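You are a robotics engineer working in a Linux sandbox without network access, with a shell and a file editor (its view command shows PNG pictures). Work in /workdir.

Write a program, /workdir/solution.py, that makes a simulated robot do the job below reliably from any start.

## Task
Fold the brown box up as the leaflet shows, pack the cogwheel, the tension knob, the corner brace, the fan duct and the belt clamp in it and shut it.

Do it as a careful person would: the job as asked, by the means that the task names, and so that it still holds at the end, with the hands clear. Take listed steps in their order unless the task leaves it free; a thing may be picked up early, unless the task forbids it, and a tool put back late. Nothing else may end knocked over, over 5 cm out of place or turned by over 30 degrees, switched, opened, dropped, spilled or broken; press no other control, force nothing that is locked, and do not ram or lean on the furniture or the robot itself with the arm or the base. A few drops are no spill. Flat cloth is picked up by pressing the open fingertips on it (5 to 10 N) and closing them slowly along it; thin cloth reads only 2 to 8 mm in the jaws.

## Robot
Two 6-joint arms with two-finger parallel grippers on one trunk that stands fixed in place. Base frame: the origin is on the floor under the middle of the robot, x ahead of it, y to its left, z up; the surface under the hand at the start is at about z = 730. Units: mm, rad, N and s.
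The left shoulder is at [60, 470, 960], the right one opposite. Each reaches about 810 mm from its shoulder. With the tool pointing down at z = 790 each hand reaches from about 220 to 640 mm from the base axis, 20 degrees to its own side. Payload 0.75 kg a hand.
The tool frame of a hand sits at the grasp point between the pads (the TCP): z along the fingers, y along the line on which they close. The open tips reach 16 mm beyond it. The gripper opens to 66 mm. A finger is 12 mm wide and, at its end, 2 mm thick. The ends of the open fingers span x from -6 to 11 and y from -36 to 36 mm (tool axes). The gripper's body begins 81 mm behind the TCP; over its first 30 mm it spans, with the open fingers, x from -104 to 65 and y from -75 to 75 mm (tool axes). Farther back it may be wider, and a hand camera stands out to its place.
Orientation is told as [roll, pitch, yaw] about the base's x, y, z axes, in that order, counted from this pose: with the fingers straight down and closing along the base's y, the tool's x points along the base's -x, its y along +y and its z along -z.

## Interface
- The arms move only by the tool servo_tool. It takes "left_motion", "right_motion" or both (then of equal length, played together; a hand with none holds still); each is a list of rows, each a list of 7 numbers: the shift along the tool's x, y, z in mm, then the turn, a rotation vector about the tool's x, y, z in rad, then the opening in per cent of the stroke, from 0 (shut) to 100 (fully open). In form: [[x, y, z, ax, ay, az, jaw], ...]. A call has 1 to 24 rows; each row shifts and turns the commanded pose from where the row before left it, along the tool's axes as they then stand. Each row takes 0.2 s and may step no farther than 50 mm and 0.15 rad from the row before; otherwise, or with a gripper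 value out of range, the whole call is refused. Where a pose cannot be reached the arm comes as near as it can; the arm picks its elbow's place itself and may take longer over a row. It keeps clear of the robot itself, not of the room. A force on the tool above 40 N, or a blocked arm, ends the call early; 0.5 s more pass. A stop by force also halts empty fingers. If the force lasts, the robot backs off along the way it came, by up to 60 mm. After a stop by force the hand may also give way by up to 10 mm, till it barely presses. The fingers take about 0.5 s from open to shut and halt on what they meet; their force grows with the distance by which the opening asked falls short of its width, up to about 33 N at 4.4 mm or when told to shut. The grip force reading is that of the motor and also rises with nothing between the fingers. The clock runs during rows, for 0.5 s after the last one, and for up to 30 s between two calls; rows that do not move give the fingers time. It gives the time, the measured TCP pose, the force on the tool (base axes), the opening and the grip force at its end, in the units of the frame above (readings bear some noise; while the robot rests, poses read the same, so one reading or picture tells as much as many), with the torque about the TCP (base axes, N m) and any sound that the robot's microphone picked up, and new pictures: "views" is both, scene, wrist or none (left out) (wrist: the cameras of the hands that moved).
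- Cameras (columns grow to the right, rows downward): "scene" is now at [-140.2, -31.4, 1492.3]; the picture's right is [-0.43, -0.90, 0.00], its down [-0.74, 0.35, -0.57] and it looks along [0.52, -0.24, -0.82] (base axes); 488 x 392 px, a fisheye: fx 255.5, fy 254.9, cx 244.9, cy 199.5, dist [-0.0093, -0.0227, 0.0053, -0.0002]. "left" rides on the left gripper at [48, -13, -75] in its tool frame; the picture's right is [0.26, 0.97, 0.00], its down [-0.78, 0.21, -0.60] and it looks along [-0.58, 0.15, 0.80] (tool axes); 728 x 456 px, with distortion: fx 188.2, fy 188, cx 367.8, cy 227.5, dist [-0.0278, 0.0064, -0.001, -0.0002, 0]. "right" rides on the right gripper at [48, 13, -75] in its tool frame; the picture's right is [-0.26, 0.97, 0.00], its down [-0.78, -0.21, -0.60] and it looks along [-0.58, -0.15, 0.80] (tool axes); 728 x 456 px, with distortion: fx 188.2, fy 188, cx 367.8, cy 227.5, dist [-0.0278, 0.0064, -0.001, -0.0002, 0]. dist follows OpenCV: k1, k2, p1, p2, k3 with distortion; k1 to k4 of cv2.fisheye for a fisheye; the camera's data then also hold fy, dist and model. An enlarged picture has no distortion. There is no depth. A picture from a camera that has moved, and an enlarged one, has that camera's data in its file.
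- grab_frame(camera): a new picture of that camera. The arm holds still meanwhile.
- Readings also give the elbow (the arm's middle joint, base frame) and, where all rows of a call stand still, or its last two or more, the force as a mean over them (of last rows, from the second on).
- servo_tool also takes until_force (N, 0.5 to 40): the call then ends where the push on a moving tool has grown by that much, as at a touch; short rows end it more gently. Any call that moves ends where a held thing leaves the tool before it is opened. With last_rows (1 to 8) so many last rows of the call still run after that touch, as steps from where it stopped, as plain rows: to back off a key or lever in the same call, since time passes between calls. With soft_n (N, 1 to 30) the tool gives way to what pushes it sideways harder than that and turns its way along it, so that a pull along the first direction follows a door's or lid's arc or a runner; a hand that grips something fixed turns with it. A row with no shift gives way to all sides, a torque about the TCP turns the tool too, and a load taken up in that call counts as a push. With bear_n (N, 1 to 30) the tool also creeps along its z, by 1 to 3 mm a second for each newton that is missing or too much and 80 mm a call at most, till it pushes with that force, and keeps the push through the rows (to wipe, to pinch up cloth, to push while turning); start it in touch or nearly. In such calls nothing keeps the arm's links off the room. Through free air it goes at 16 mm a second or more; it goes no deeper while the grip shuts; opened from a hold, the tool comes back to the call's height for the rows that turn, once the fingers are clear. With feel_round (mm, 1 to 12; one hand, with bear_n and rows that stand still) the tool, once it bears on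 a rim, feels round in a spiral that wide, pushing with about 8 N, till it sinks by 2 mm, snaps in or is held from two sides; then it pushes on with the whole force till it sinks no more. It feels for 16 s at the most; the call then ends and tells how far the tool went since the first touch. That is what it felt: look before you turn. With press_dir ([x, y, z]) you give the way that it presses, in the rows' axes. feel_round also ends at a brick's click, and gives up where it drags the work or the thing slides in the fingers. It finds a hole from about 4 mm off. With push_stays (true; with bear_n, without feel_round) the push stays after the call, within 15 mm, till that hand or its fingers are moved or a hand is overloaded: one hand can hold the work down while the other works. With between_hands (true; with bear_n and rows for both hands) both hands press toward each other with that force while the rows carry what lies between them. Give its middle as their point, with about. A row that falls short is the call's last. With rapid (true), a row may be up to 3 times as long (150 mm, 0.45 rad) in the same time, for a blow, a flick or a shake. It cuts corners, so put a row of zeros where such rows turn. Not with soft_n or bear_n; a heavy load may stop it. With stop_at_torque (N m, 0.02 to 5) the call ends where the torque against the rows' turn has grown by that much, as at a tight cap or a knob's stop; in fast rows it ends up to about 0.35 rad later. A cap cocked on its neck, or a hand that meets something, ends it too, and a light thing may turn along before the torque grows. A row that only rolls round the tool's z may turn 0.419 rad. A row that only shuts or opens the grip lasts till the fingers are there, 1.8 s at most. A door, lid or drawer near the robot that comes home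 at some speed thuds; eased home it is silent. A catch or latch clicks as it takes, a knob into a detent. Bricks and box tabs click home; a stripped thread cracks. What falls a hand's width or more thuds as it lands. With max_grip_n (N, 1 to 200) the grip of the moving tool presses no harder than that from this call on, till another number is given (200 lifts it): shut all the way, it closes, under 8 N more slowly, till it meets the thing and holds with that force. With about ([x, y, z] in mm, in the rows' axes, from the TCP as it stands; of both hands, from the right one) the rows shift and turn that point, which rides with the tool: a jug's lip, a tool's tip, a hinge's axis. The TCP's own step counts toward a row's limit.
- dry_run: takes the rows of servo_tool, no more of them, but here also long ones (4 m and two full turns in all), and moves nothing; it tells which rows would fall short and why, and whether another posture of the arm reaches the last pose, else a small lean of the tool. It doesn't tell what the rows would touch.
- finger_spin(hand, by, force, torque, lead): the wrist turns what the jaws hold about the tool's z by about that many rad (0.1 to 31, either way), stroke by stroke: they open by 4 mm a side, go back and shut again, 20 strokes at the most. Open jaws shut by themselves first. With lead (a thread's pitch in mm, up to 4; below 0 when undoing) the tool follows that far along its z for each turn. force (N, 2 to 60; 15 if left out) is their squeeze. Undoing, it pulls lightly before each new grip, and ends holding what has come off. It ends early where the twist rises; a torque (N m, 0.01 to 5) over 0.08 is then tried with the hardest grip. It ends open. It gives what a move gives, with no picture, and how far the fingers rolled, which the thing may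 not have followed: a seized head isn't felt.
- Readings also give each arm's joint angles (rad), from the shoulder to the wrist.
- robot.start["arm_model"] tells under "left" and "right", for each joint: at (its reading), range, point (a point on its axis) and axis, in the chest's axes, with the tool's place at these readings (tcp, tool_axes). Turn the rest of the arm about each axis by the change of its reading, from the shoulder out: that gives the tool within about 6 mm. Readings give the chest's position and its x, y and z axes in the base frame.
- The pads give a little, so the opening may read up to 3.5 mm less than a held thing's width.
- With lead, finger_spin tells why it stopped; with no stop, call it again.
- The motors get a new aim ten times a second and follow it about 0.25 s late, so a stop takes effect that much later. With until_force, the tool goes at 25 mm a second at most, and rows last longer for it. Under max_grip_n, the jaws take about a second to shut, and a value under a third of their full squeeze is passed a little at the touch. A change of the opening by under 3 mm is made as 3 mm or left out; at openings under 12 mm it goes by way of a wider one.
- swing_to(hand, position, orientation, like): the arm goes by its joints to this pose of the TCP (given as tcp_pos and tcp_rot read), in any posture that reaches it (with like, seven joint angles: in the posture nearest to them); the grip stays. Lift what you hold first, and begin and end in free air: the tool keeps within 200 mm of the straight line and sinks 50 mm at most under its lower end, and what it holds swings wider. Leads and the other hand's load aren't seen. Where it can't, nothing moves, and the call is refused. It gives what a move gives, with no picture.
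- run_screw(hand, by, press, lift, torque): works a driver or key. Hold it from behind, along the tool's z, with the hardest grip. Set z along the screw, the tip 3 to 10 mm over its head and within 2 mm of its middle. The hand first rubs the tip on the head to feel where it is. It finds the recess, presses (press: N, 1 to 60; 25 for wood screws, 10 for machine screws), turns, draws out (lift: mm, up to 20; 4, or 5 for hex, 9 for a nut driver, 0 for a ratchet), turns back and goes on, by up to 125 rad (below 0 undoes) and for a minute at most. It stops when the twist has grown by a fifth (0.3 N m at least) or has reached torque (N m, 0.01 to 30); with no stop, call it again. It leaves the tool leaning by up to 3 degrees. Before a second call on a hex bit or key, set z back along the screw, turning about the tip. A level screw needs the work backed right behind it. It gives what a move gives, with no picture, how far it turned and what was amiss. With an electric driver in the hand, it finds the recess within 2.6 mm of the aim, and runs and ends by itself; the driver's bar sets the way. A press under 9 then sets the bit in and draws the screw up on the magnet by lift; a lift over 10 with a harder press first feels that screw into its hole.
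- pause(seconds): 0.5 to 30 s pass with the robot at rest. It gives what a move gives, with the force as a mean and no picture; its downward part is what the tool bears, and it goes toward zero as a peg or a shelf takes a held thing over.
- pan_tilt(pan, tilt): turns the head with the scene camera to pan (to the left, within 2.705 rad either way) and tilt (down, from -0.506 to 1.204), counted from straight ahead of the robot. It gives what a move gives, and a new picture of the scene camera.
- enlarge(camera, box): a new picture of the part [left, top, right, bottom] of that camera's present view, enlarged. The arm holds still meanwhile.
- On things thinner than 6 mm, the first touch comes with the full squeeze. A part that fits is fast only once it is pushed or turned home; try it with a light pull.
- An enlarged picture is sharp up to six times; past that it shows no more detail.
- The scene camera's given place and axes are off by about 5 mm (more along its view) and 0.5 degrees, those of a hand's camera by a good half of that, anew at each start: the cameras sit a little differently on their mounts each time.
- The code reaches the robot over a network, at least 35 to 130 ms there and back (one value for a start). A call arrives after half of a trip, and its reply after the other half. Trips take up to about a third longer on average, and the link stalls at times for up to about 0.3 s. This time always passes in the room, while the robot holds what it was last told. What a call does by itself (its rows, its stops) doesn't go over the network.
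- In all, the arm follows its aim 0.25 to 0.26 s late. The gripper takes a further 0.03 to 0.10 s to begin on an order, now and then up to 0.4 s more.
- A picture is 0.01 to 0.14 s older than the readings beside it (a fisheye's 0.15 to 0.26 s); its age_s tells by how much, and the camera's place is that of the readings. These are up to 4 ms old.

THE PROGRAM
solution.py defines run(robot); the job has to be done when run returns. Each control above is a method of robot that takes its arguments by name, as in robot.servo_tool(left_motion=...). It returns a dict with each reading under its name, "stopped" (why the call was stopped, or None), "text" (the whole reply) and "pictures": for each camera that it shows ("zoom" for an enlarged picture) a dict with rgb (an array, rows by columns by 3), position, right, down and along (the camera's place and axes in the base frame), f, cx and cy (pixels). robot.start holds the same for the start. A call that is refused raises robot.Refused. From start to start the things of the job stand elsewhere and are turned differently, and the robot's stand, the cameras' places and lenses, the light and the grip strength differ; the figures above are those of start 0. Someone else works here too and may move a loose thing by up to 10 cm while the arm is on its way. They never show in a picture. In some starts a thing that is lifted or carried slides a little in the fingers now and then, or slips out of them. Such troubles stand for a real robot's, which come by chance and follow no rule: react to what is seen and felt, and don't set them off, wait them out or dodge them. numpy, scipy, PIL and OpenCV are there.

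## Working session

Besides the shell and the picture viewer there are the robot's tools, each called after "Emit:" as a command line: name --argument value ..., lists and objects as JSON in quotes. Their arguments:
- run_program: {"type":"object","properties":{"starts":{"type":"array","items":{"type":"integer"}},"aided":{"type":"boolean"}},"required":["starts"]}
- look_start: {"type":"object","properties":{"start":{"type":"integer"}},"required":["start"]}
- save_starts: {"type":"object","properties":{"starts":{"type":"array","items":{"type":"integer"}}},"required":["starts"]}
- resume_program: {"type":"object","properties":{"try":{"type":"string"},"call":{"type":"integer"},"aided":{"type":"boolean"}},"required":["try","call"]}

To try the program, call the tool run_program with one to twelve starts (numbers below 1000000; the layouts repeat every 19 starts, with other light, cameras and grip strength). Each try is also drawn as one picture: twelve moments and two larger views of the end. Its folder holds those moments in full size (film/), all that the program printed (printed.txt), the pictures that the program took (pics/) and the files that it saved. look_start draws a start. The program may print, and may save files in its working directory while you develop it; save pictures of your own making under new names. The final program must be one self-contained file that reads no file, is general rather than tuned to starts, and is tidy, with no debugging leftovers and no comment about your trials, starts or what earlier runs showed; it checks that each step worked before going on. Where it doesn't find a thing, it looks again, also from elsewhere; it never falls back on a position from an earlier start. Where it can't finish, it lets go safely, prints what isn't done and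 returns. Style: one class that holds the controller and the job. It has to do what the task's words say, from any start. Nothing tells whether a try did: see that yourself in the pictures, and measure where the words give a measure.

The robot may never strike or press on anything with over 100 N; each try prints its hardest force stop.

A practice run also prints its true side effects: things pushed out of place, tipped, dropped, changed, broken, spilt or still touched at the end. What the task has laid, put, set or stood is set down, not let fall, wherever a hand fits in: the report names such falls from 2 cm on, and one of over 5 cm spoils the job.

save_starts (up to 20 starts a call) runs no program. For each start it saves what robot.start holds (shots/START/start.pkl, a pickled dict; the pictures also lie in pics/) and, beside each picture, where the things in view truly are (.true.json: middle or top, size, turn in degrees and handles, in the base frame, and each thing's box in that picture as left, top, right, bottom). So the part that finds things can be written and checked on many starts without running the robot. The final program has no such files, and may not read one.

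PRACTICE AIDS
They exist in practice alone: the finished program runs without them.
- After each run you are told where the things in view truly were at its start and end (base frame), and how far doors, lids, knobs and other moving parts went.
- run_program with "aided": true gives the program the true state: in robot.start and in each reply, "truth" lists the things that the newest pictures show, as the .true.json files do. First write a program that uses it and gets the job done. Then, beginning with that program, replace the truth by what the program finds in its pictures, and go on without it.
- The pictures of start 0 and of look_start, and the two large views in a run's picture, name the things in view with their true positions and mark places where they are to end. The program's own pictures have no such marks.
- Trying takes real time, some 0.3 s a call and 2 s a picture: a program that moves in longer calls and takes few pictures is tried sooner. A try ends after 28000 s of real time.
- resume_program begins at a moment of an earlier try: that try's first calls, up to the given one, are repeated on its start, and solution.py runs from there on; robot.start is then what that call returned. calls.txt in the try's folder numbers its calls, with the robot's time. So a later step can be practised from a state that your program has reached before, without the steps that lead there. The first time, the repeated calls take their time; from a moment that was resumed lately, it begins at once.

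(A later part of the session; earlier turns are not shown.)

View /workdir/v/a.png

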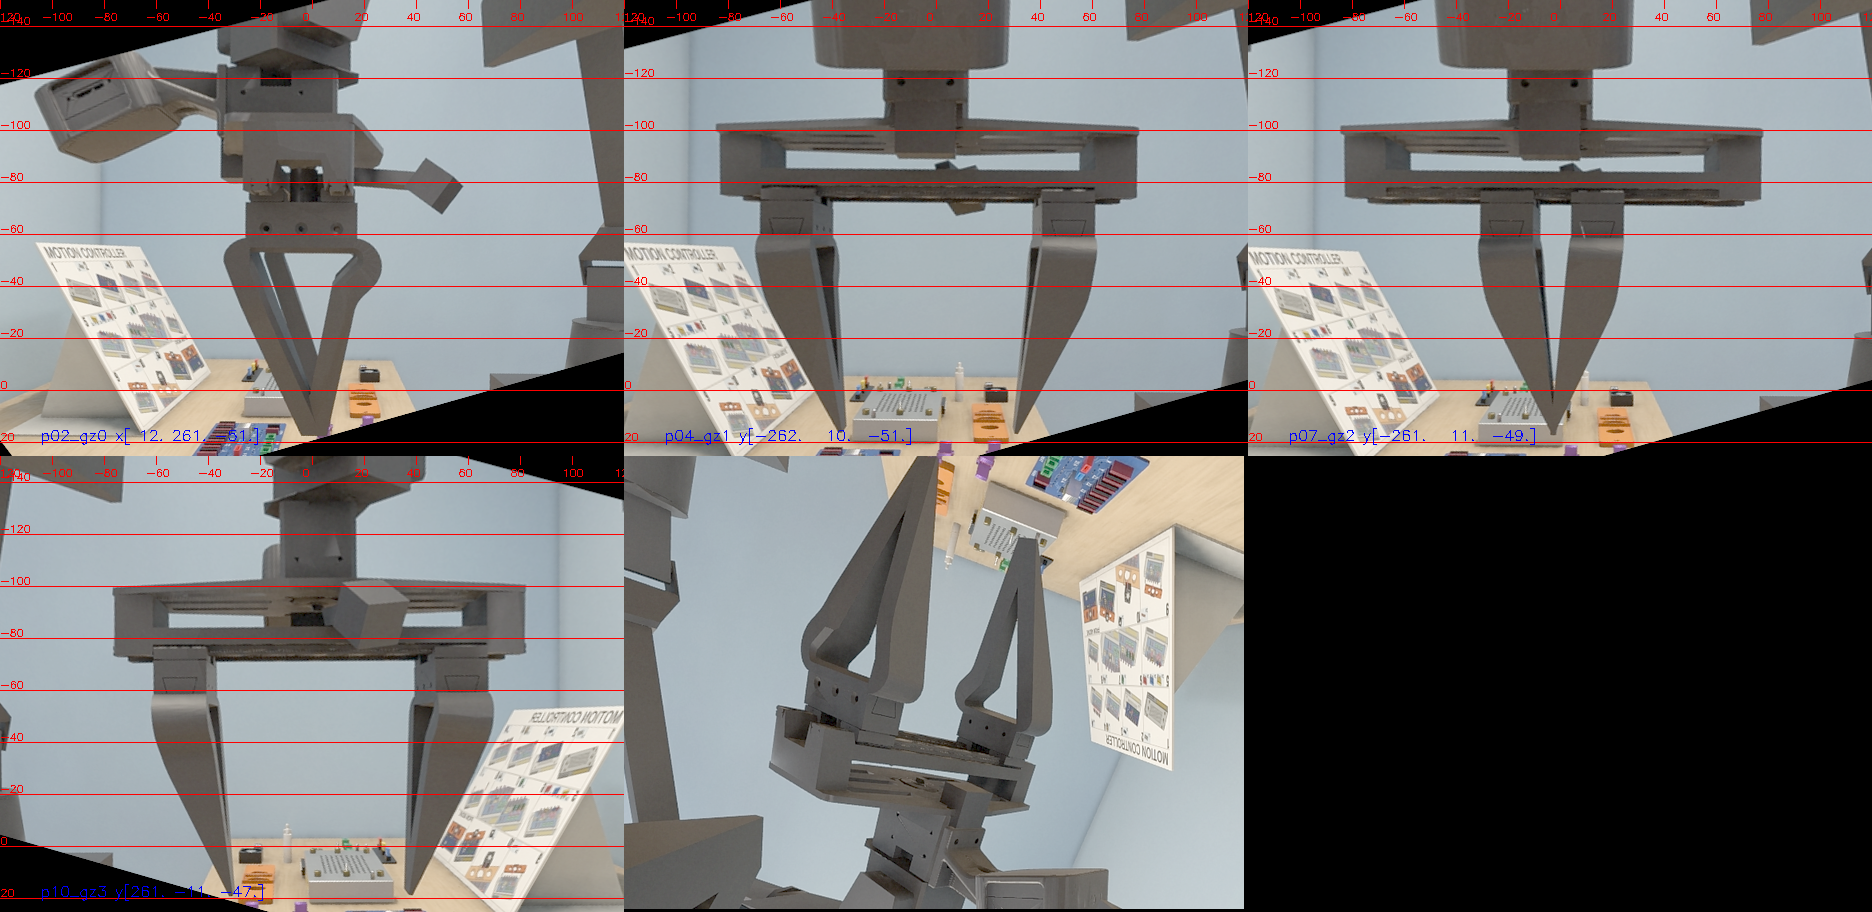

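```bash
cd /workdir && ls -la . src runs | head -80 && cat mk.sh
```

```text
.:
total 312
drwxr-xr-x  9 agent agent   4096 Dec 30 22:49 .
drwxr-xr-x 22 root  root    4096 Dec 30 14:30 ..
drwxr-xr-x  2 agent agent   4096 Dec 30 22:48 __pycache__
-rw-r--r--  1 agent agent    624 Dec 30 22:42 a1.py
-rw-r--r--  1 agent agent   1289 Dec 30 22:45 a10.py
-rw-r--r--  1 agent agent   1129 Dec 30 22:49 a11.py
-rw-r--r--  1 agent agent   1286 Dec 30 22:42 a2.py
-rw-r--r--  1 agent agent    556 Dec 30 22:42 a3.py
-rw-r--r--  1 agent agent    727 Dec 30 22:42 a4.py
-rw-r--r--  1 agent agent    656 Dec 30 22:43 a5.py
-rw-r--r--  1 agent agent    743 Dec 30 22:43 a6.py
-rw-r--r--  1 agent agent   1273 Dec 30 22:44 a7.py
-rw-r--r--  1 agent agent   2012 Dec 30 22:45 a8.py
-rw-r--r--  1 agent agent   1179 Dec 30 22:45 a9.py
-rw-r--r--  1 agent agent 181814 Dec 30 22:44 calfit.pkl
-rwxr-xr-x  1 agent agent    282 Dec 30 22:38 mk.sh
-rw-r--r--  1 agent agent    672 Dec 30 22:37 mock0.py
drwxr-xr-x  2 agent agent   4096 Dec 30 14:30 pics
-rw-r--r--  1 agent agent   1329 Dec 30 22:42 plot.py
drwxr-xr-x 10 agent agent   4096 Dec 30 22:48 runs
drwxr-xr-x 21 agent agent   4096 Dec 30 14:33 shots
-rw-r--r--  1 agent agent  28783 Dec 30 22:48 solution.py
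drwxr-xr-x  2 agent agent   4096 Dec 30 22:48 src
drwxr-xr-x  3 agent agent   4096 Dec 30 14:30 start0
-rw-r--r--  1 agent agent    432 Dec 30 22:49 tools.py
drwxr-xr-x  2 agent agent   4096 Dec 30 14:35 v

runs:
total 40
drwxr-xr-x 10 agent agent 4096 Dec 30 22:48 .
drwxr-xr-x  9 agent agent 4096 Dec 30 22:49 ..
drwxr-xr-x  4 agent agent 4096 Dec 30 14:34 002_start0
drwxr-xr-x  4 agent agent 4096 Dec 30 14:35 003_start0
drwxr-xr-x  4 agent agent 4096 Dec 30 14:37 004_start7
drwxr-xr-x  4 agent agent 4096 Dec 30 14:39 005_start18
drwxr-xr-x  4 agent agent 4096 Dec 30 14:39 005_start5
drwxr-xr-x  4 agent agent 4096 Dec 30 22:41 006_start18
drwxr-xr-x  4 agent agent 4096 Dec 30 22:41 006_start5
drwxr-xr-x  4 agent agent 4096 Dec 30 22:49 007_start18

src:
total 68
drwxr-xr-x 2 agent agent  4096 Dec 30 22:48 .
drwxr-xr-x 9 agent agent  4096 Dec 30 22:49 ..
-rw-r--r-- 1 agent agent  2766 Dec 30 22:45 base.py
-rw-r--r-- 1 agent agent  6076 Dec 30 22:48 ctl.py
-rw-r--r-- 1 agent agent  2646 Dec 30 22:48 dev.py
-rw-r--r-- 1 agent agent  2055 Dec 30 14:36 e1.py
-rw-r--r-- 1 agent agent  2555 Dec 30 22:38 e2.py
-rw-r--r-- 1 agent agent  3433 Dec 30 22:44 fit0.py
-rw-r--r-- 1 agent agent  8280 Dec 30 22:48 head.py
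-rw-r--r-- 1 agent agent 10501 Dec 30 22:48 see.py
-rw-r--r-- 1 agent agent  1802 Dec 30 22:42 vis.py
-rw-r--r-- 1 agent agent  1204 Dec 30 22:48 x1.py
#!/bin/bash
# usage: mk.sh SECONDS file... -> solution.py with a hard wall-clock watchdog
T=$1; shift
{ echo "import faulthandler; faulthandler.dump_traceback_later($T, exit=True)"; for f in "$@"; do cat src/$f; echo; done; } > solution.py
python3 -m py_compile solution.py && date
```

```bash
cd /workdir && cat src/head.py src/ctl.py
```

```text
"""Folds the flat brown box as its leaflet shows, packs five parts in it and shuts it."""
import cv2
import numpy as np
from scipy.ndimage import gaussian_filter1d
from scipy.spatial.transform import Rotation

cv2.setNumThreads(1)

# ---- the robot (mm, rad; joints: waist, shoulder, elbow, forearm roll, wrist pitch, wrist roll)
HANDS = ("right", "left")
SIDE = {"right": 1, "left": -1}
UPPER_ARM, ELBOW_KINK, FOREARM, HAND_LENGTH = 305.85, 0.196, 300.0, 200.0
JOINT_LOW = np.array([-3.05, -1.81, 0.3, -3.05, -1.83, -3.05])
JOINT_HIGH = np.array([3.05, 1.22, 3.1, 3.05, 2.19, 3.05])
DOWN = np.diag([-1.0, 1.0, -1.0])
STROKE, TIP = 66.0, 16.0
TABLE = 730.0
X, Y, Z = np.eye(3)

# ---- the blank, lying flat: x across it, y toward the front wall, z up from the table
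CARD = 3.0


def both_sides(name, parent, hinge, axis, outline):
    """The far (+x) panel and its mirror image, the near (-x) one."""
    return {name + s: (parent + s if parent == "side" else parent, (k * hinge[0], hinge[1]),
                       (axis[0], k * axis[1]), [(k * x, y) for x, y in outline])
            for s, k in (("+", 1), ("-", -1))}


def across(*half):
    return list(half) + [(-x, y) for x, y in reversed(half)]


# name: (parent, point on the crease, axis of the fold, outline)
PANELS = {
    "base": (None, (0, 0), (1, 0), across((86.5, -81.5), (86.5, 81.5))),
    **both_sides("side", "base", (86.5, 0), (0, -1), [(86.5, -78), (131.5, -78), (131.5, 78.3), (86.5, 78.3)]),
    **both_sides("front ear", "side", (0, 78.3), (1, 0),
                 [(89.5, 78.3), (129.5, 78.3), (129.5, 118), (120, 137), (89.5, 137)]),
    **both_sides("back ear", "side", (0, -78), (-1, 0),
                 [(89.5, -78), (129.5, -78), (129.5, -109.5), (120, -130), (89.5, -130)]),
    "front": ("base", (0, 81.5), (1, 0), across((87, 81.5), (87, 126.6))),
    "top": ("front", (0, 126.6), (1, 0), across((84, 126.6), (84, 133.4))),
    "inner": ("top", (0, 133.4), (1, 0), across((83.5, 133.4), (80.5, 176))),
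    "back": ("base", (0, -81.5), (-1, 0), across((87, -81.5), (87, -127))),
    "lid": ("back", (0, -127), (-1, 0), across((82, -127), (82, -279))),
    **both_sides("wing", "lid", (82, 0), (0, -1),
                 [(82, -132), (95, -140), (107, -153), (118.5, -172), (118.5, -257), (82, -270)]),
    "flap": ("lid", (0, -279), (-1, 0), across((77, -279), (66, -315))),
}
# the dark creases, slits and slots of the flat blank: (from, to, width)
DARK_LINES = [((-25, 81.5), (25, 81.5), 5), ((-84, -81.5), (84, -81.5), 5), ((-80, 130), (80, 130), 11),
              ((-80, -126.3), (80, -126.3), 6), ((-76, -278), (76, -278), 5)] + [
    ((k * a[0], a[1]), (k * b[0], b[1]), w) for k in (1, -1) for a, b, w in (
        ((86.5, -76), (86.5, 76), 5), ((90, 78.4), (129, 78.4), 5), ((90, -78), (129, -78), 5),
        ((81.6, -134), (81.6, -268), 5), ((88.3, 80), (88.3, 126), 2.5), ((88.3, -80), (88.3, -126), 2.5),
        ((31, 75.2), (64, 75.2), 3.5))]


class Unfinished(Exception):
    """A step could not be done."""


def vec(*v):
    return np.array(v, float)


def unit(v):
    return v / np.linalg.norm(v, axis=-1, keepdims=True)


def turn(v):
    """The rotation matrix of a rotation vector."""
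    return cv2.Rodrigues(np.asarray(v, float))[0]


def rotvec(R):
    return Rotation.from_matrix(R).as_rotvec()


def frame(R=None, p=(0, 0, 0)):
    T = np.eye(4)
    T[:3, 3] = p
    if R is not None:
        T[:3, :3] = R
    return T


def apply(T, points):
    return np.asarray(points, float) @ T[:3, :3].T + T[:3, 3]


def about(point, v):
    """The motion that turns by the rotation vector v about a point."""
    R = turn(v)
    return frame(R, point - R @ point)


def blend(A, B, s):
    return frame(A[:3, :3] @ turn(s * rotvec(A[:3, :3].T @ B[:3, :3])), A[:3, 3] + s * (B[:3, 3] - A[:3, 3]))


def shoulder(hand):
    return vec(60, -470 * SIDE[hand], 960)


def chain(hand, q):
    """The tool's pose, and each joint's axis and a point on it."""
    s, root = SIDE[hand], shoulder(hand)
    waist = turn(Z * s * q[0])
    elbow = root + waist @ vec(np.sin(q[1] + ELBOW_KINK), 0, np.cos(q[1] + ELBOW_KINK)) * UPPER_ARM
    fore = waist @ turn(Y * (q[1] + q[2]))
    wrist = elbow + fore[:, 2] * FOREARM
    rolled = fore @ turn(Z * s * q[3])
    R = rolled @ turn(Y * q[4]) @ turn(Z * s * q[5])
    axes = np.array([s * Z, waist[:, 1], waist[:, 1], s * fore[:, 2], rolled[:, 1], s * R[:, 2]])
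    return frame(R, wrist + R[:, 2] * HAND_LENGTH), axes, np.array([root, root, elbow, wrist, wrist, wrist])


def solve_joints(hand, T, like):
    """The joint angles for a tool pose that lie nearest to `like`, or None beyond reach."""
    s = SIDE[hand]
    w = T[:3, 3] - T[:3, 2] * HAND_LENGTH - shoulder(hand)
    c = (w @ w - UPPER_ARM ** 2 - FOREARM ** 2) / (2 * UPPER_ARM * FOREARM)
    if abs(c) > 1:
        return None
    waist, bend = np.arctan2(w[1], w[0]), np.arccos(c)
    lift = np.arctan2(np.hypot(w[0], w[1]), w[2]) - np.arctan2(FOREARM * np.sin(bend), UPPER_ARM + FOREARM * c)
    M = (turn(Z * waist) @ turn(Y * (lift + bend))).T @ T[:3, :3]
    options = []
    for k in (1, -1):
        q = vec(s * waist, lift - ELBOW_KINK, bend + ELBOW_KINK, s * np.arctan2(k * M[1, 2], k * M[0, 2]),
                k * np.arccos(np.clip(M[2, 2], -1, 1)), s * np.arctan2(k * M[2, 1], -k * M[2, 0]))
        options.append(q)
    return min(options, key=lambda q: abs(q[3] - like[3]) + abs(q[4] - like[4]))


def gravity(hand, q):
    """The torque (N m) that the arm's weight puts on each joint."""
    T, axes, at = chain(hand, q)
    load = np.zeros(6)
    for mass, centre, last in ((0.8, (at[0] + at[2]) / 2, 2), (0.7, (at[2] + at[3]) / 2, 3),
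                               (0.9, at[3] + T[:3, 2] * 80, 5)):
        arm = centre - at[:last]
        load[:last] += mass * 9.81e-3 * (arm[:, 0] * axes[:last, 1] - arm[:, 1] * axes[:last, 0])
    return load


def tool_pose(tip, along, closing):
    """The pose with the point between the fingertips at `tip`, the fingers `along` and closing as told."""
    z = unit(np.asarray(along, float))
    y = unit(closing - z * (closing @ z))
    return frame(np.array([np.cross(y, z), y, z]).T, tip - z * TIP)


def panel_frames(angles):
    """Each panel's motion from the flat blank, for the given crease angles."""
    frames = {"base": np.eye(4)}
    for name, (parent, point, axis, _) in PANELS.items():
        if parent:
            frames[name] = frames[parent] @ about(vec(*point, CARD / 2), vec(*axis, 0) * angles.get(name, 0))
    return frames


def camera_pose(picture):
    u, _, vt = np.linalg.svd(np.array([picture["right"], picture["down"], picture["along"]], float).T)
    return frame(u @ vt, picture["position"])


def project(picture, pose, points):
    """The pixels of points for a camera at `pose`; points out of its field land far outside."""
    c = (np.asarray(points, float) - pose[:3, 3]) @ pose[:3, :3]
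    depth = np.maximum(c[..., 2], 1e-3)
    x, y = c[..., 0] / depth, c[..., 1] / depth
    r2 = np.clip(x * x + y * y, 1e-12, 9)
    k = picture.get("dist")
    if picture.get("model") == "radial":
        g = 1 + r2 * (k[0] + r2 * (k[1] + r2 * k[4]))
        x, y = x * g + 2 * k[2] * x * y + k[3] * (r2 + 2 * x * x), y * g + k[2] * (r2 + 2 * y * y) + 2 * k[3] * x * y
    elif picture.get("model") == "fisheye":
        t = np.arctan(np.sqrt(r2))
        g = t * (1 + k[0] * t ** 2 + k[1] * t ** 4 + k[2] * t ** 6 + k[3] * t ** 8) / np.sqrt(r2)
        x, y = x * g, y * g
    pixels = np.stack([x * picture["f"] + picture["cx"], y * picture.get("fy", picture["f"]) + picture["cy"]], -1)
    return np.where((r2 < 9)[..., None], pixels, -1e4)


def sample(image, pixels):
    flat = pixels.reshape(len(pixels), -1, 2).astype(np.float32)
    return cv2.remap(image, flat, None, cv2.INTER_LINEAR).reshape(pixels.shape[:-1] + image.shape[2:])


def brown_shades(picture):
    """The log brightness of a picture, and where it shows card or wood."""
    rgb = picture["rgb"].astype(np.float32)
    r, g, b = rgb.transpose(2, 0, 1)
    grey = rgb.mean(2)
    brown = ((r > b * 1.15) & (r < g * 1.55) & (r > g) & (grey > 45)).astype(np.uint8)
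    brown = cv2.erode(cv2.morphologyEx(brown, cv2.MORPH_CLOSE, np.ones((7, 7))), np.ones((5, 5)))
    return np.log(grey + 5), brown.astype(np.float32)

class BoxPacker:
    """The controller of both arms and the job."""

    def __init__(self, robot):
        self.robot = robot
        self.now = robot.start
        self.rng = np.random.default_rng(0)
        self.errors = {h: np.zeros(18) for h in HANDS}     # joint zeros, camera mount, arm mount
        self.scene_error = np.eye(4)
        self.aim = {h: self.joints(h) for h in HANDS}      # joint readings wanted
        self.sent = {}                                     # tool poses commanded
        self.way = {h: np.zeros(6) for h in HANDS}         # the way each joint last moved, -1 to 1
        self.gap = {h: STROKE for h in HANDS}
        self.box = np.eye(4)
        self.angles = {}

    # ---- the arms

    def joints(self, hand):
        return np.array(self.now[hand + "_joint angles"], float)[[0, 1, 3, 4, 5, 6]]

    def mount(self, hand):
        e = self.errors[hand]
        return frame(p=e[12:15]) @ about(shoulder(hand), e[15:])

    def pose_at(self, hand, q):
        """Where the tool truly is at these joint readings."""
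        return self.mount(hand) @ chain(hand, q + self.errors[hand][:6])[0]

    def pose(self, hand):
        return self.pose_at(hand, self.joints(hand))

    def joints_for(self, hand, T, like=vec(0, 0, 0, 0, 1, 0)):
        """The joint readings at which the tool truly is at T, or None if the arm can't get there."""
        zeros = self.errors[hand][:6]
        q = solve_joints(hand, np.linalg.inv(self.mount(hand)) @ T, like)
        if q is None or (q - zeros < JOINT_LOW + 0.03).any() or (q - zeros > JOINT_HIGH - 0.03).any():
            return None
        return q - zeros

    def command(self, hand, q, way):
        """The pose to ask for so that the soft joints, moving that way, come to rest at q."""
        load = gravity(hand, q)
        sag = vec(0, 0.005 + 0.0028 * load[1], 0.005, 0.0115 * load[3] - 0.001, 0.0128 * load[4], 0)
        friction = vec(0.0025, 0.0087 + 0.0014 * abs(load[1]), 0.0076, 0.0015, 0.002, 0.0025)
        return chain(hand, q - sag + way * friction)[0]

    def swing(self, hand, q):
        """Goes to q through free air; this also tells for certain what pose is commanded."""
        self.way[hand] = np.clip((q - self.joints(hand)) / 0.01, -1, 1)
        T = self.command(hand, q, self.way[hand])
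        angles = Rotation.from_matrix(T[:3, :3] @ DOWN).as_euler("xyz")
        self.now = self.robot.swing_to(hand=hand, position=T[:3, 3].tolist(), orientation=angles.tolist(),
                                       like=np.insert(q, 2, 0).tolist())
        self.aim[hand], self.sent[hand] = q, T

    def play(self, tracks, **options):
        """Plays {hand: [(joints, gap), ...]}, one entry for each 0.2 s."""
        count = max(map(len, tracks.values()))
        rows = {h: [] for h in tracks}
        for i in range(count):
            steps, parts = {}, 1
            for h, track in tracks.items():
                q, gap = track[min(i, len(track) - 1)]
                self.way[h] = np.clip(self.way[h] + (q - self.aim[h]) / 0.002, -1, 1)
                T = self.command(h, q, self.way[h])
                step = np.linalg.inv(self.sent[h]) @ T
                parts = max(parts, int(np.linalg.norm(step[:3, 3]) / 49) + 1,
                            int(np.linalg.norm(rotvec(step[:3, :3])) / 0.148) + 1)
                steps[h] = step
                self.aim[h], self.sent[h], self.gap[h] = q, T, gap
            for h, step in steps.items():
                for k in range(parts):
                    part = np.linalg.inv(blend(np.eye(4), step, k / parts)) @ blend(np.eye(4), step, (k + 1) / parts)
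                    rows[h].append([*part[:3, 3].tolist(), *rotvec(part[:3, :3]).tolist(),
                                    float(np.clip(100 * self.gap[h] / STROKE, 0, 100))])
        total = len(next(iter(rows.values())))
        for first in range(0, total, 24):
            began = self.now["clock"]
            self.now = self.robot.servo_tool(**{h + "_motion": r[first:first + 24] for h, r in rows.items()}, **options)
            if self.now["stopped"] or "fell short" in self.now["text"]:
                return False
        return True

    def track(self, hand, waypoints, speed):
        """Joint steps along straight lines through [(pose, gap), ...] at `speed` mm/s."""
        q, gap = self.aim[hand], self.gap[hand]
        T, steps = self.pose_at(hand, q), []
        for goal, new_gap in waypoints:
            new_gap = gap if new_gap is None else new_gap
            length = max(np.linalg.norm(goal[:3, 3] - T[:3, 3]), abs(new_gap - gap) / 2,
                         np.linalg.norm(rotvec(T[:3, :3].T @ goal[:3, :3])) * max(80, speed * 1.5))
            n = max(1, int(np.ceil(length / (0.2 * speed) - 0.05)))
            for i in range(1, n + 1):
                q = self.joints_for(hand, blend(T, goal, i / n), q)
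                if q is None:
                    raise Unfinished(f"the {hand} arm does not reach")
                steps.append((q, gap + (new_gap - gap) * i / n))
            T, gap = goal, new_gap
        return steps

    def move(self, hand, waypoints, speed=150, rest=0, **options):
        steps = self.track(hand, waypoints, speed)
        return self.play({hand: steps + steps[-1:] * rest}, **options)

    def travel(self, hand, T, gap=None, **options):
        """Goes to T by turning the joints evenly."""
        start, goal = self.aim[hand], self.joints_for(hand, T)
        if goal is None:
            raise Unfinished(f"the {hand} arm does not reach")
        poses = [chain(hand, start + (goal - start) * s)[0] for s in np.linspace(0, 1, 9)]
        n = int(8 * max(max(np.linalg.norm(a[:3, 3] - b[:3, 3]) / 42, np.linalg.norm(rotvec(a[:3, :3].T @ b[:3, :3])) / 0.135)
                        for a, b in zip(poses, poses[1:]))) + 1
        gap = self.gap[hand] if gap is None else gap
        return self.play({hand: [(start + (goal - start) * min(i / n, 1), gap) for i in range(1, n + 2)]}, **options)

    def park_pose(self, hand):
        return frame(DOWN, (330, -400 * SIDE[hand], 1030))
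```

```bash
cd /workdir && cat src/see.py src/dev.py src/x1.py tools.py plot.py
```

```text
    # ---- the cameras

    def hand_view(self, hand, picture=None):
        """A picture of a hand's camera and where that camera truly is."""
        if picture is None:
            picture = self.robot.grab_frame(camera=hand)["pictures"][hand]
        e = self.errors[hand]
        in_tool = np.linalg.inv(chain(hand, self.joints(hand))[0]) @ camera_pose(picture)
        in_tool = frame(turn(e[9:12]) @ in_tool[:3, :3], in_tool[:3, 3] + e[6:9])
        return picture, self.pose(hand) @ in_tool

    def scene_view(self, points):
        """An enlarged picture of the scene camera that holds the points, and where that camera truly is."""
        pixels = project(self.scene, self.scene_error @ camera_pose(self.scene), points)
        middle, half = (pixels.max(0) + pixels.min(0)) / 2, np.ptp(pixels, axis=0).max() / 2 + 2
        size = self.scene["rgb"].shape[1::-1]
        box = np.r_[np.maximum(middle - half, 0), np.minimum(middle + half, size)]
        picture = self.robot.enlarge(camera="scene", box=[int(v) for v in box])["pictures"]["zoom"]
        return picture, self.scene_error @ camera_pose(picture)

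    def search(self, profiles, offsets, J, spread, start, rounds=14, wide=True):
        """The parameters at which most line pieces meet a peak of their profiles (cross-entropy search)."""
        rows, step = np.arange(len(profiles)), offsets[1] - offsets[0]
        sharp = np.maximum(profiles, 0)
        blurred = gaussian_filter1d(sharp, 3, axis=1) * 1.5
        mean, cov = np.zeros(len(spread)), np.diag(spread ** 2) * (1 if wide else 0.1)
        for k in range(rounds):
            table = blurred if wide and k < 6 else sharp
            tried = self.rng.multivariate_normal(mean, cov, 5000 if wide and k < 3 else 800)
            at = np.clip((tried @ J.T - offsets[0]) / step, 0, len(offsets) - 1.001)
            low = at.astype(int)
            score = (table[rows, low] + (at - low) * (table[rows, low + 1] - table[rows, low])).sum(1)
            best = tried[np.argsort(0.25 * (((tried + start) / spread) ** 2).sum(1) - score)[:60]]
            mean, cov = best.mean(0), np.cov(best.T) + 0.1 * cov
        at = np.clip(np.round((J @ mean - offsets[0]) / step).astype(int), 0, len(offsets) - 1)
        return mean, profiles[rows, at]

    def place_camera(self, picture, pose, spread):
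        """Fits a camera's pose to the dark lines of the flat blank; gives it with its information matrix."""
        shades, brown = brown_shades(picture)
        ends = []
        for a, b, width in DARK_LINES:
            cuts = np.linspace(vec(*a, CARD), vec(*b, CARD), max(1, round(np.hypot(*np.subtract(a, b)) / 22)) + 1)
            ends += [(p, q, width) for p, q in zip(cuts, cuts[1:])]
        A, B = (apply(self.box, [e[i] for e in ends]) for i in (0, 1))
        widths, middle, along = np.array([e[2] for e in ends]), (A + B) / 2, unit(B - A)
        moved = np.zeros(6)
        for reach in (34, 20, 18):
            sight = middle - pose[:3, 3]
            normal = unit(np.cross(along, sight))
            offsets = np.arange(-reach, reach + 0.1, 0.5)
            points = (A[:, None, None] + (B - A)[:, None, None] * np.linspace(0.05, 0.95, 12)[:, None]
                      + normal[:, None, None] * offsets[:, None, None])
            pixels = project(picture, pose, points)
            light, seen = sample(shades, pixels).mean(2), sample(brown, pixels).min(2)
            sigma = 2 * np.maximum(widths * np.abs((normal * np.cross(along, Z)).sum(1)) / 2.2,
                                   0.8 * np.linalg.norm(sight, axis=1) / picture["f"])
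            profiles = np.array([np.tanh(gaussian_filter1d(g, s, order=2, mode="nearest") * s * s / 0.03)
                                 * (gaussian_filter1d(v, 1.2 * s, mode="nearest") > 0.97)
                                 for g, v, s in zip(light, seen, sigma)])
            J = -np.c_[normal, np.cross(sight, normal)]
            step, scores = self.search(profiles, offsets, J, spread, moved, wide=reach > 30)
            moved += step
            pose = frame(turn(step[3:]) @ pose[:3, :3], pose[:3, 3] + step[:3])
        good = scores > 0.2
        if good.sum() < 20 or good.sum() < 0.8 * (scores != 0).sum():
            return None
        return pose, J[good].T @ J[good] / 0.6 ** 2

    def find_blank(self):
        """Finds the flat blank by matching its dark lines in a top view of the table."""
        low, high, step = vec(100, -680), vec(700, 260), 2.0
        picture, pose = self.scene_view([vec(x, y, TABLE) for x in (210, 620) for y in (-600, 150)])
        gx, gy = np.meshgrid(*(np.arange(a, b, step) for a, b in zip(low, high)), indexing="ij")
        pixels = project(picture, pose, np.stack([gx, gy, 0 * gx + TABLE + CARD], -1))
        light, seen = (sample(image, pixels) for image in brown_shades(picture))
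        seen = cv2.erode(seen, np.ones((9, 9))) > 0.9
        dark = (np.tanh((cv2.GaussianBlur(light, (0, 0), 3) - cv2.GaussianBlur(light, (0, 0), 1)) / 0.02) * seen)
        dark, best = np.float32(dark), []
        for yaw in np.radians(np.arange(-180, 180, 1.5)):
            lines, R = np.zeros((321, 321), np.float32), turn(Z * yaw)[:2, :2]
            for a, b, _ in DARK_LINES:
                cv2.line(lines, *(tuple(int(v) for v in (R @ p / step + 160)[::-1] * 16) for p in (a, b)), 1, 1, shift=4)
            lines = cv2.GaussianBlur(lines, (0, 0), 1) - cv2.GaussianBlur(lines, (0, 0), 3)
            match = cv2.filter2D(dark, -1, lines, borderType=cv2.BORDER_CONSTANT)
            best.append((match.max(), yaw, np.unravel_index(match.argmax(), match.shape)))
        _, yaw, cell = max(best)
        self.box = frame(turn(Z * yaw), (*(low + step * np.array(cell)), TABLE))
        fit = self.place_camera(picture, pose, vec(3, 3, 3, 0.005, 0.005, 0.02))
        return fit and (np.linalg.inv(self.box) @ fit[0], fit[1], camera_pose(picture))

    def calibrate(self, scene_fit):
        """Looks at the blank from several postures and works out the errors of both arms and all cameras."""
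        views = []
        for hand in HANDS:
            for offset, lean, heading, roll in (
                    ((0, 10, 190), 0.25, 0.0, 0.0), ((-30, 50, 120), 0.55, -0.7, -0.5), ((20, -20, 130), 0.2, 0.8, -1.3),
                    ((30, 40, 110), 0.5, 0.7, -0.8), ((10, 0, 150), 0.0, 0.0, -0.2), ((-20, 30, 110), 0.1, 0.0, 1.0),
                    ((0, 60, 150), 0.4, -0.3, 1.9)):
                T = self.viewpoint(hand, offset, lean, heading, roll)
                if T is None:
                    continue
                self.travel(hand, T, STROKE, views="wrist")
                picture, pose = self.hand_view(hand, self.now["pictures"][hand])
                fit = self.place_camera(picture, pose, vec(7, 7, 5, 0.04, 0.04, 0.04))
                if fit:
                    in_tool = np.linalg.inv(chain(hand, self.joints(hand))[0]) @ camera_pose(picture)
                    views.append((hand, self.joints(hand), in_tool, np.linalg.inv(self.box) @ fit[0], fit[1]))
                    self.adjust(views, scene_fit)
            self.move(hand, [(frame(p=(0, 0, 60)) @ self.pose_at(hand, self.aim[hand]), None)])
            self.travel(hand, self.park_pose(hand))
        self.views = views
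        if min(sum(v[0] == h for v in views) for h in HANDS) < 4:
            raise Unfinished("the hands' cameras did not make out the blank")

    def viewpoint(self, hand, offset, lean, heading, roll):
        """A pose over the blank, leaning away from the arm's shoulder, drawn in till the arm reaches it."""
        s = SIDE[hand]
        tip = self.box[:3, 3] + offset
        tip[0] = np.clip(tip[0], 310, 420)
        for _ in range(12):
            out = unit((tip - shoulder(hand)) * (1, 1, 0))
            R = turn(np.cross(turn(Z * s * heading) @ out, Z) * lean) @ turn(Z * s * roll) @ DOWN
            q = self.joints_for(hand, frame(R, tip))
            if q is not None and q[2] > 0.7 and q[4] > 0.3:
                return frame(R, tip)
            tip = tip - out * 15 * (q is None or q[2] <= 0.7)
            lean += 0.04 if q is None or q[2] <= 0.7 else -0.08
        return None

    def adjust(self, views, scene_fit):
        """Least squares over all views for the arms' errors, the scene camera's error and the blank's place."""
        one_arm = [0.02, 0.01, 0.01, 0.04, 0.04, 0.04] + [3] * 3 + [0.006] * 3 + [3] * 3 + [0.005] * 3
        spread = np.array(one_arm * 2 + [5] * 3 + [0.009] * 3 + [50, 50, 0.3])
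        box, scene = self.box, scene_fit[2]

        def unpack(x):
            self.errors = {"right": x[:18], "left": x[18:36]}
            self.scene_error = frame(p=x[36:39]) @ about(scene[:3, 3], x[39:42])
            self.box = frame(turn(Z * x[44]) @ box[:3, :3], box[:3, 3] + (x[42], x[43], 0))

        def weight(information):
            noise = np.linalg.inv(information + np.diag(vec(9, 9, 9, 0.05, 0.05, 0.05) ** -2))
            return np.linalg.cholesky(np.linalg.inv(noise + np.diag(vec(0.3, 0.3, 0.3, 1e-3, 1e-3, 1e-3) ** 2))).T

        def misfit(x):
            unpack(x)
            pairs = [(self.scene_error @ scene, scene_fit[0])]
            for hand, q, in_tool, seen, _ in views:
                e = self.errors[hand]
                pairs.append((self.pose_at(hand, q) @ frame(turn(e[9:12]) @ in_tool[:3, :3], in_tool[:3, 3] + e[6:9]), seen))
            out = []
            for (held, seen), w in zip(pairs, weights):
                seen = self.box @ seen
                r = w @ np.r_[seen[:3, 3] - held[:3, 3], cv2.Rodrigues(seen[:3, :3] @ held[:3, :3].T)[0].ravel()]
                out.append(r / (1 + r @ r / 30) ** 0.25)
            return np.concatenate(out + [x / spread])

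        weights = [weight(scene_fit[1])] + [weight(v[4]) for v in views]
        x = np.zeros(len(spread))
        x[:36] = np.r_[self.errors["right"], self.errors["left"]]
        for _ in range(4):
            r = misfit(x)
            J = np.array([(misfit(x + d * 1e-3) - r) / 1e-3 for d in np.diag(spread)]).T
            x = x - np.linalg.lstsq(J, r, rcond=None)[0] * spread
        self.misfit = misfit(x)

    def prepare(self):
        for hand in HANDS:
            self.swing(hand, self.joints_for(hand, self.park_pose(hand)))
        self.now = self.robot.pan_tilt(pan=-0.2, tilt=0.95)
        self.scene = self.now["pictures"]["scene"]
        scene_fit = self.find_blank()
        if not scene_fit:
            raise Unfinished("the flat box was not found")
        self.calibrate(scene_fit)

import pickle, os, time, sys
np.set_printoptions(precision=1, suppress=True, linewidth=220)
TN={'left side':'side+','right side':'side-','left front ear':'front ear+','right front ear':'front ear-','left back ear':'back ear+','right back ear':'back ear-','front wall':'front','wall top':'top','inner wall':'inner','back wall':'back','lid':'lid','left lid wing':'wing+','right lid wing':'wing-','lid flap':'flap'}
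class Spy:
    def __init__(s,robot,n0=0): s.r=robot; s.start=robot.start; s.Refused=robot.Refused; s.n=n0; s.truth={}; s.log=[]; s.note(robot.start)
    def note(s,r):
        s.fresh={t['name']:t for t in (r.get('truth') or [])}; s.truth.update(s.fresh)
    def __getattr__(s,name):
        def f(**k):
            r=getattr(s.r,name)(**k); s.n+=1; s.note(r)
            if r.get('stopped'): print('   !!',s.n,name,r['stopped'])
            elif name=='servo_tool':
                extra=[l for l in r['text'].split('\n') if not l.startswith(('clock','left_','right_','chest','head','left joints','right joints'))]
                if extra: print('   ::',s.n,extra)
            return r
        return f
def save(job,tag):
    d={k:v for k,v in job.__dict__.items() if k!='robot'}; d['_n']=job.robot.n
    pickle.dump(d,open(f'st_{tag}.pkl','wb')); print(f'[saved {tag} at call {job.robot.n}, t={job.now["clock"]}]')
def load(robot,run,tag):
    d=pickle.load(open(f'/workdir/runs/{run}/st_{tag}.pkl','rb')); job=BoxPacker.__new__(BoxPacker); job.robot=Spy(robot,d.pop('_n')); job.__dict__.update(d); return job
def tstate(job):
    T=job.robot.fresh; b=T.get('brown box')
    s=f"box {b['centre']} {b['yaw']-180 if b['yaw']>0 else b['yaw']+180} tilt {b.get('tilt')}" if b else 'box ?'
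    return s+' | '+' '.join(f"{TN[k[10:]]}={v['now']:.0f}" for k,v in T.items() if k[10:] in TN and abs(v['now'])>0.5)
def tips(job,h):
    T=np.linalg.inv(job.box)@job.pose(h); w=job.now[h+'_width']/2
    return f"{h[0]} tips {apply(T,[0,w,TIP])} {apply(T,[0,-w,TIP])} w {2*w:.1f} gf {job.now[h+'_grip_force']} F {job.box[:3,:3].T@np.array(job.now[h+'_wrist_force'])}"
def show(job,tag,*hs): print(f'{job.robot.n} {tag}:',' ; '.join(tips(job,h) for h in hs),tstate(job))
def snap(job,tag,r=170,c=(0,0,20)):
    v=job.scene_view([apply(job.box,vec(*c)+[a*r,b*r,0]) for a,b in ((1,0),(-1,0),(0,1),(0,-1))]); keep(job,tag,v); return v
def keep(job,tag,v):
    job.robot.log.append(tag); n=len(job.robot.log)
    cv2.imwrite(f'p{n:02d}_{tag}.png',v[0]['rgb'][:,:,::-1]); pickle.dump(dict(view=v,truth=job.robot.fresh,box=job.box,angles=dict(job.angles),tools={h:(job.pose(h),job.now[h+'_width']) for h in HANDS}),open(f'p{n:02d}_{tag}.pkl','wb'))
def run(robot):
    job=BoxPacker(Spy(robot)); t=time.process_time()
    job.prepare()
    print('cpu',time.process_time()-t,'box',job.box[:3,3],np.degrees(rotvec(job.box[:3,:3])),job.robot.truth['brown box'])
    np.set_printoptions(precision=3)
    print(job.errors,len(job.views),np.linalg.norm(job.misfit[:-45].reshape(-1,6),axis=1))
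    np.set_printoptions(precision=1)
    save(job,'cal')
    # photograph the right gripper with the left camera
    job.travel('right',frame(DOWN,(400,-120,930)))
    job.travel('left',tool_pose(vec(380,50,1020),vec(0,-1,-0.1),X))
    for k,(roll,gap) in enumerate(((0,66),(np.pi/2,66),(np.pi/2,0),(-np.pi/2,66),(np.pi/4,66))):
        job.travel('right',frame(turn(Z*roll)@DOWN,(380,-120,930)),gap)
        job.move('right',[(job.pose_at('right',job.aim['right']),gap)],rest=3)
        p,pose=job.hand_view('left'); keep(job,f'g{k}',(p,pose))
        px=project(p,pose,[apply(job.pose('right'),[0,0,-50])])[0]
        z=robot.enlarge(camera='left',box=[int(max(0,px[0]-130)),int(max(0,px[1]-85)),int(px[0]+130),int(px[1]+85)])['pictures']['zoom']
        keep(job,f'gz{k}',job.hand_view('left',z))
        if k in (1,2): keep(job,f'own{k}',job.hand_view('right'))
import sys,glob,pickle,os
for f in ('head.py',): exec(open('/workdir/src/'+f).read())
from plot import *
np.set_printoptions(precision=2,suppress=True,linewidth=220)
def lastrun(start=None):
    return sorted(glob.glob('/workdir/runs/*_start'+('*' if start is None else str(start))))[-1]
def pics(run,pat='*'): return [(os.path.basename(f)[:-4],pickle.load(open(f,'rb'))) for f in sorted(glob.glob(f'{run}/p[0-9][0-9]_{pat}.pkl'))]
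import numpy as np, cv2
def scatter(sets,w=500,h=350,title=''):
    im=np.full((h,w,3),255,np.uint8)
    xs=np.concatenate([np.asarray(s[0],float) for s in sets]); ys=np.concatenate([np.asarray(s[1],float) for s in sets])
    x0,x1,y0,y1=xs.min(),xs.max()+1e-9,ys.min(),ys.max()+1e-9
    f=lambda x,y:(int(50+(x-x0)/(x1-x0)*(w-60)),int(h-25-(y-y0)/(y1-y0)*(h-50)))
    cols=[(255,0,0),(0,0,255),(0,160,0),(0,160,200),(160,0,160),(0,0,0),(160,160,0),(120,120,120)]
    if y0<0<y1: cv2.line(im,f(x0,0),f(x1,0),(200,200,200))
    if x0<0<x1: cv2.line(im,f(0,y0),f(0,y1),(200,200,200))
    for i,s in enumerate(sets):
        pts=[f(x,y) for x,y in zip(s[0],s[1])]
        for p in pts: cv2.circle(im,p,2,cols[i%8],-1)
        if len(s)>2:
            for a,b in zip(pts,pts[1:]): cv2.line(im,a,b,cols[i%8])
    for v in np.linspace(y0,y1,5): cv2.putText(im,'%.3g'%v,(0,f(x0,v)[1]+4),0,0.38,(0,0,0))
    for v in np.linspace(x0,x1,5): cv2.putText(im,'%.3g'%v,(f(v,y0)[0]-25,h-5),0,0.38,(0,0,0))
    cv2.putText(im,title,(60,14),0,0.5,(0,0,0)); return im
def grid(ims,n):
    h=max(i.shape[0] for i in ims); w=max(i.shape[1] for i in ims)
    ims=[cv2.copyMakeBorder(i,0,h-i.shape[0],0,w-i.shape[1],0) for i in ims]
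    while len(ims)%n: ims.append(ims[0]*0)
    return np.vstack([np.hstack(ims[i:i+n]) for i in range(0,len(ims),n)])
```

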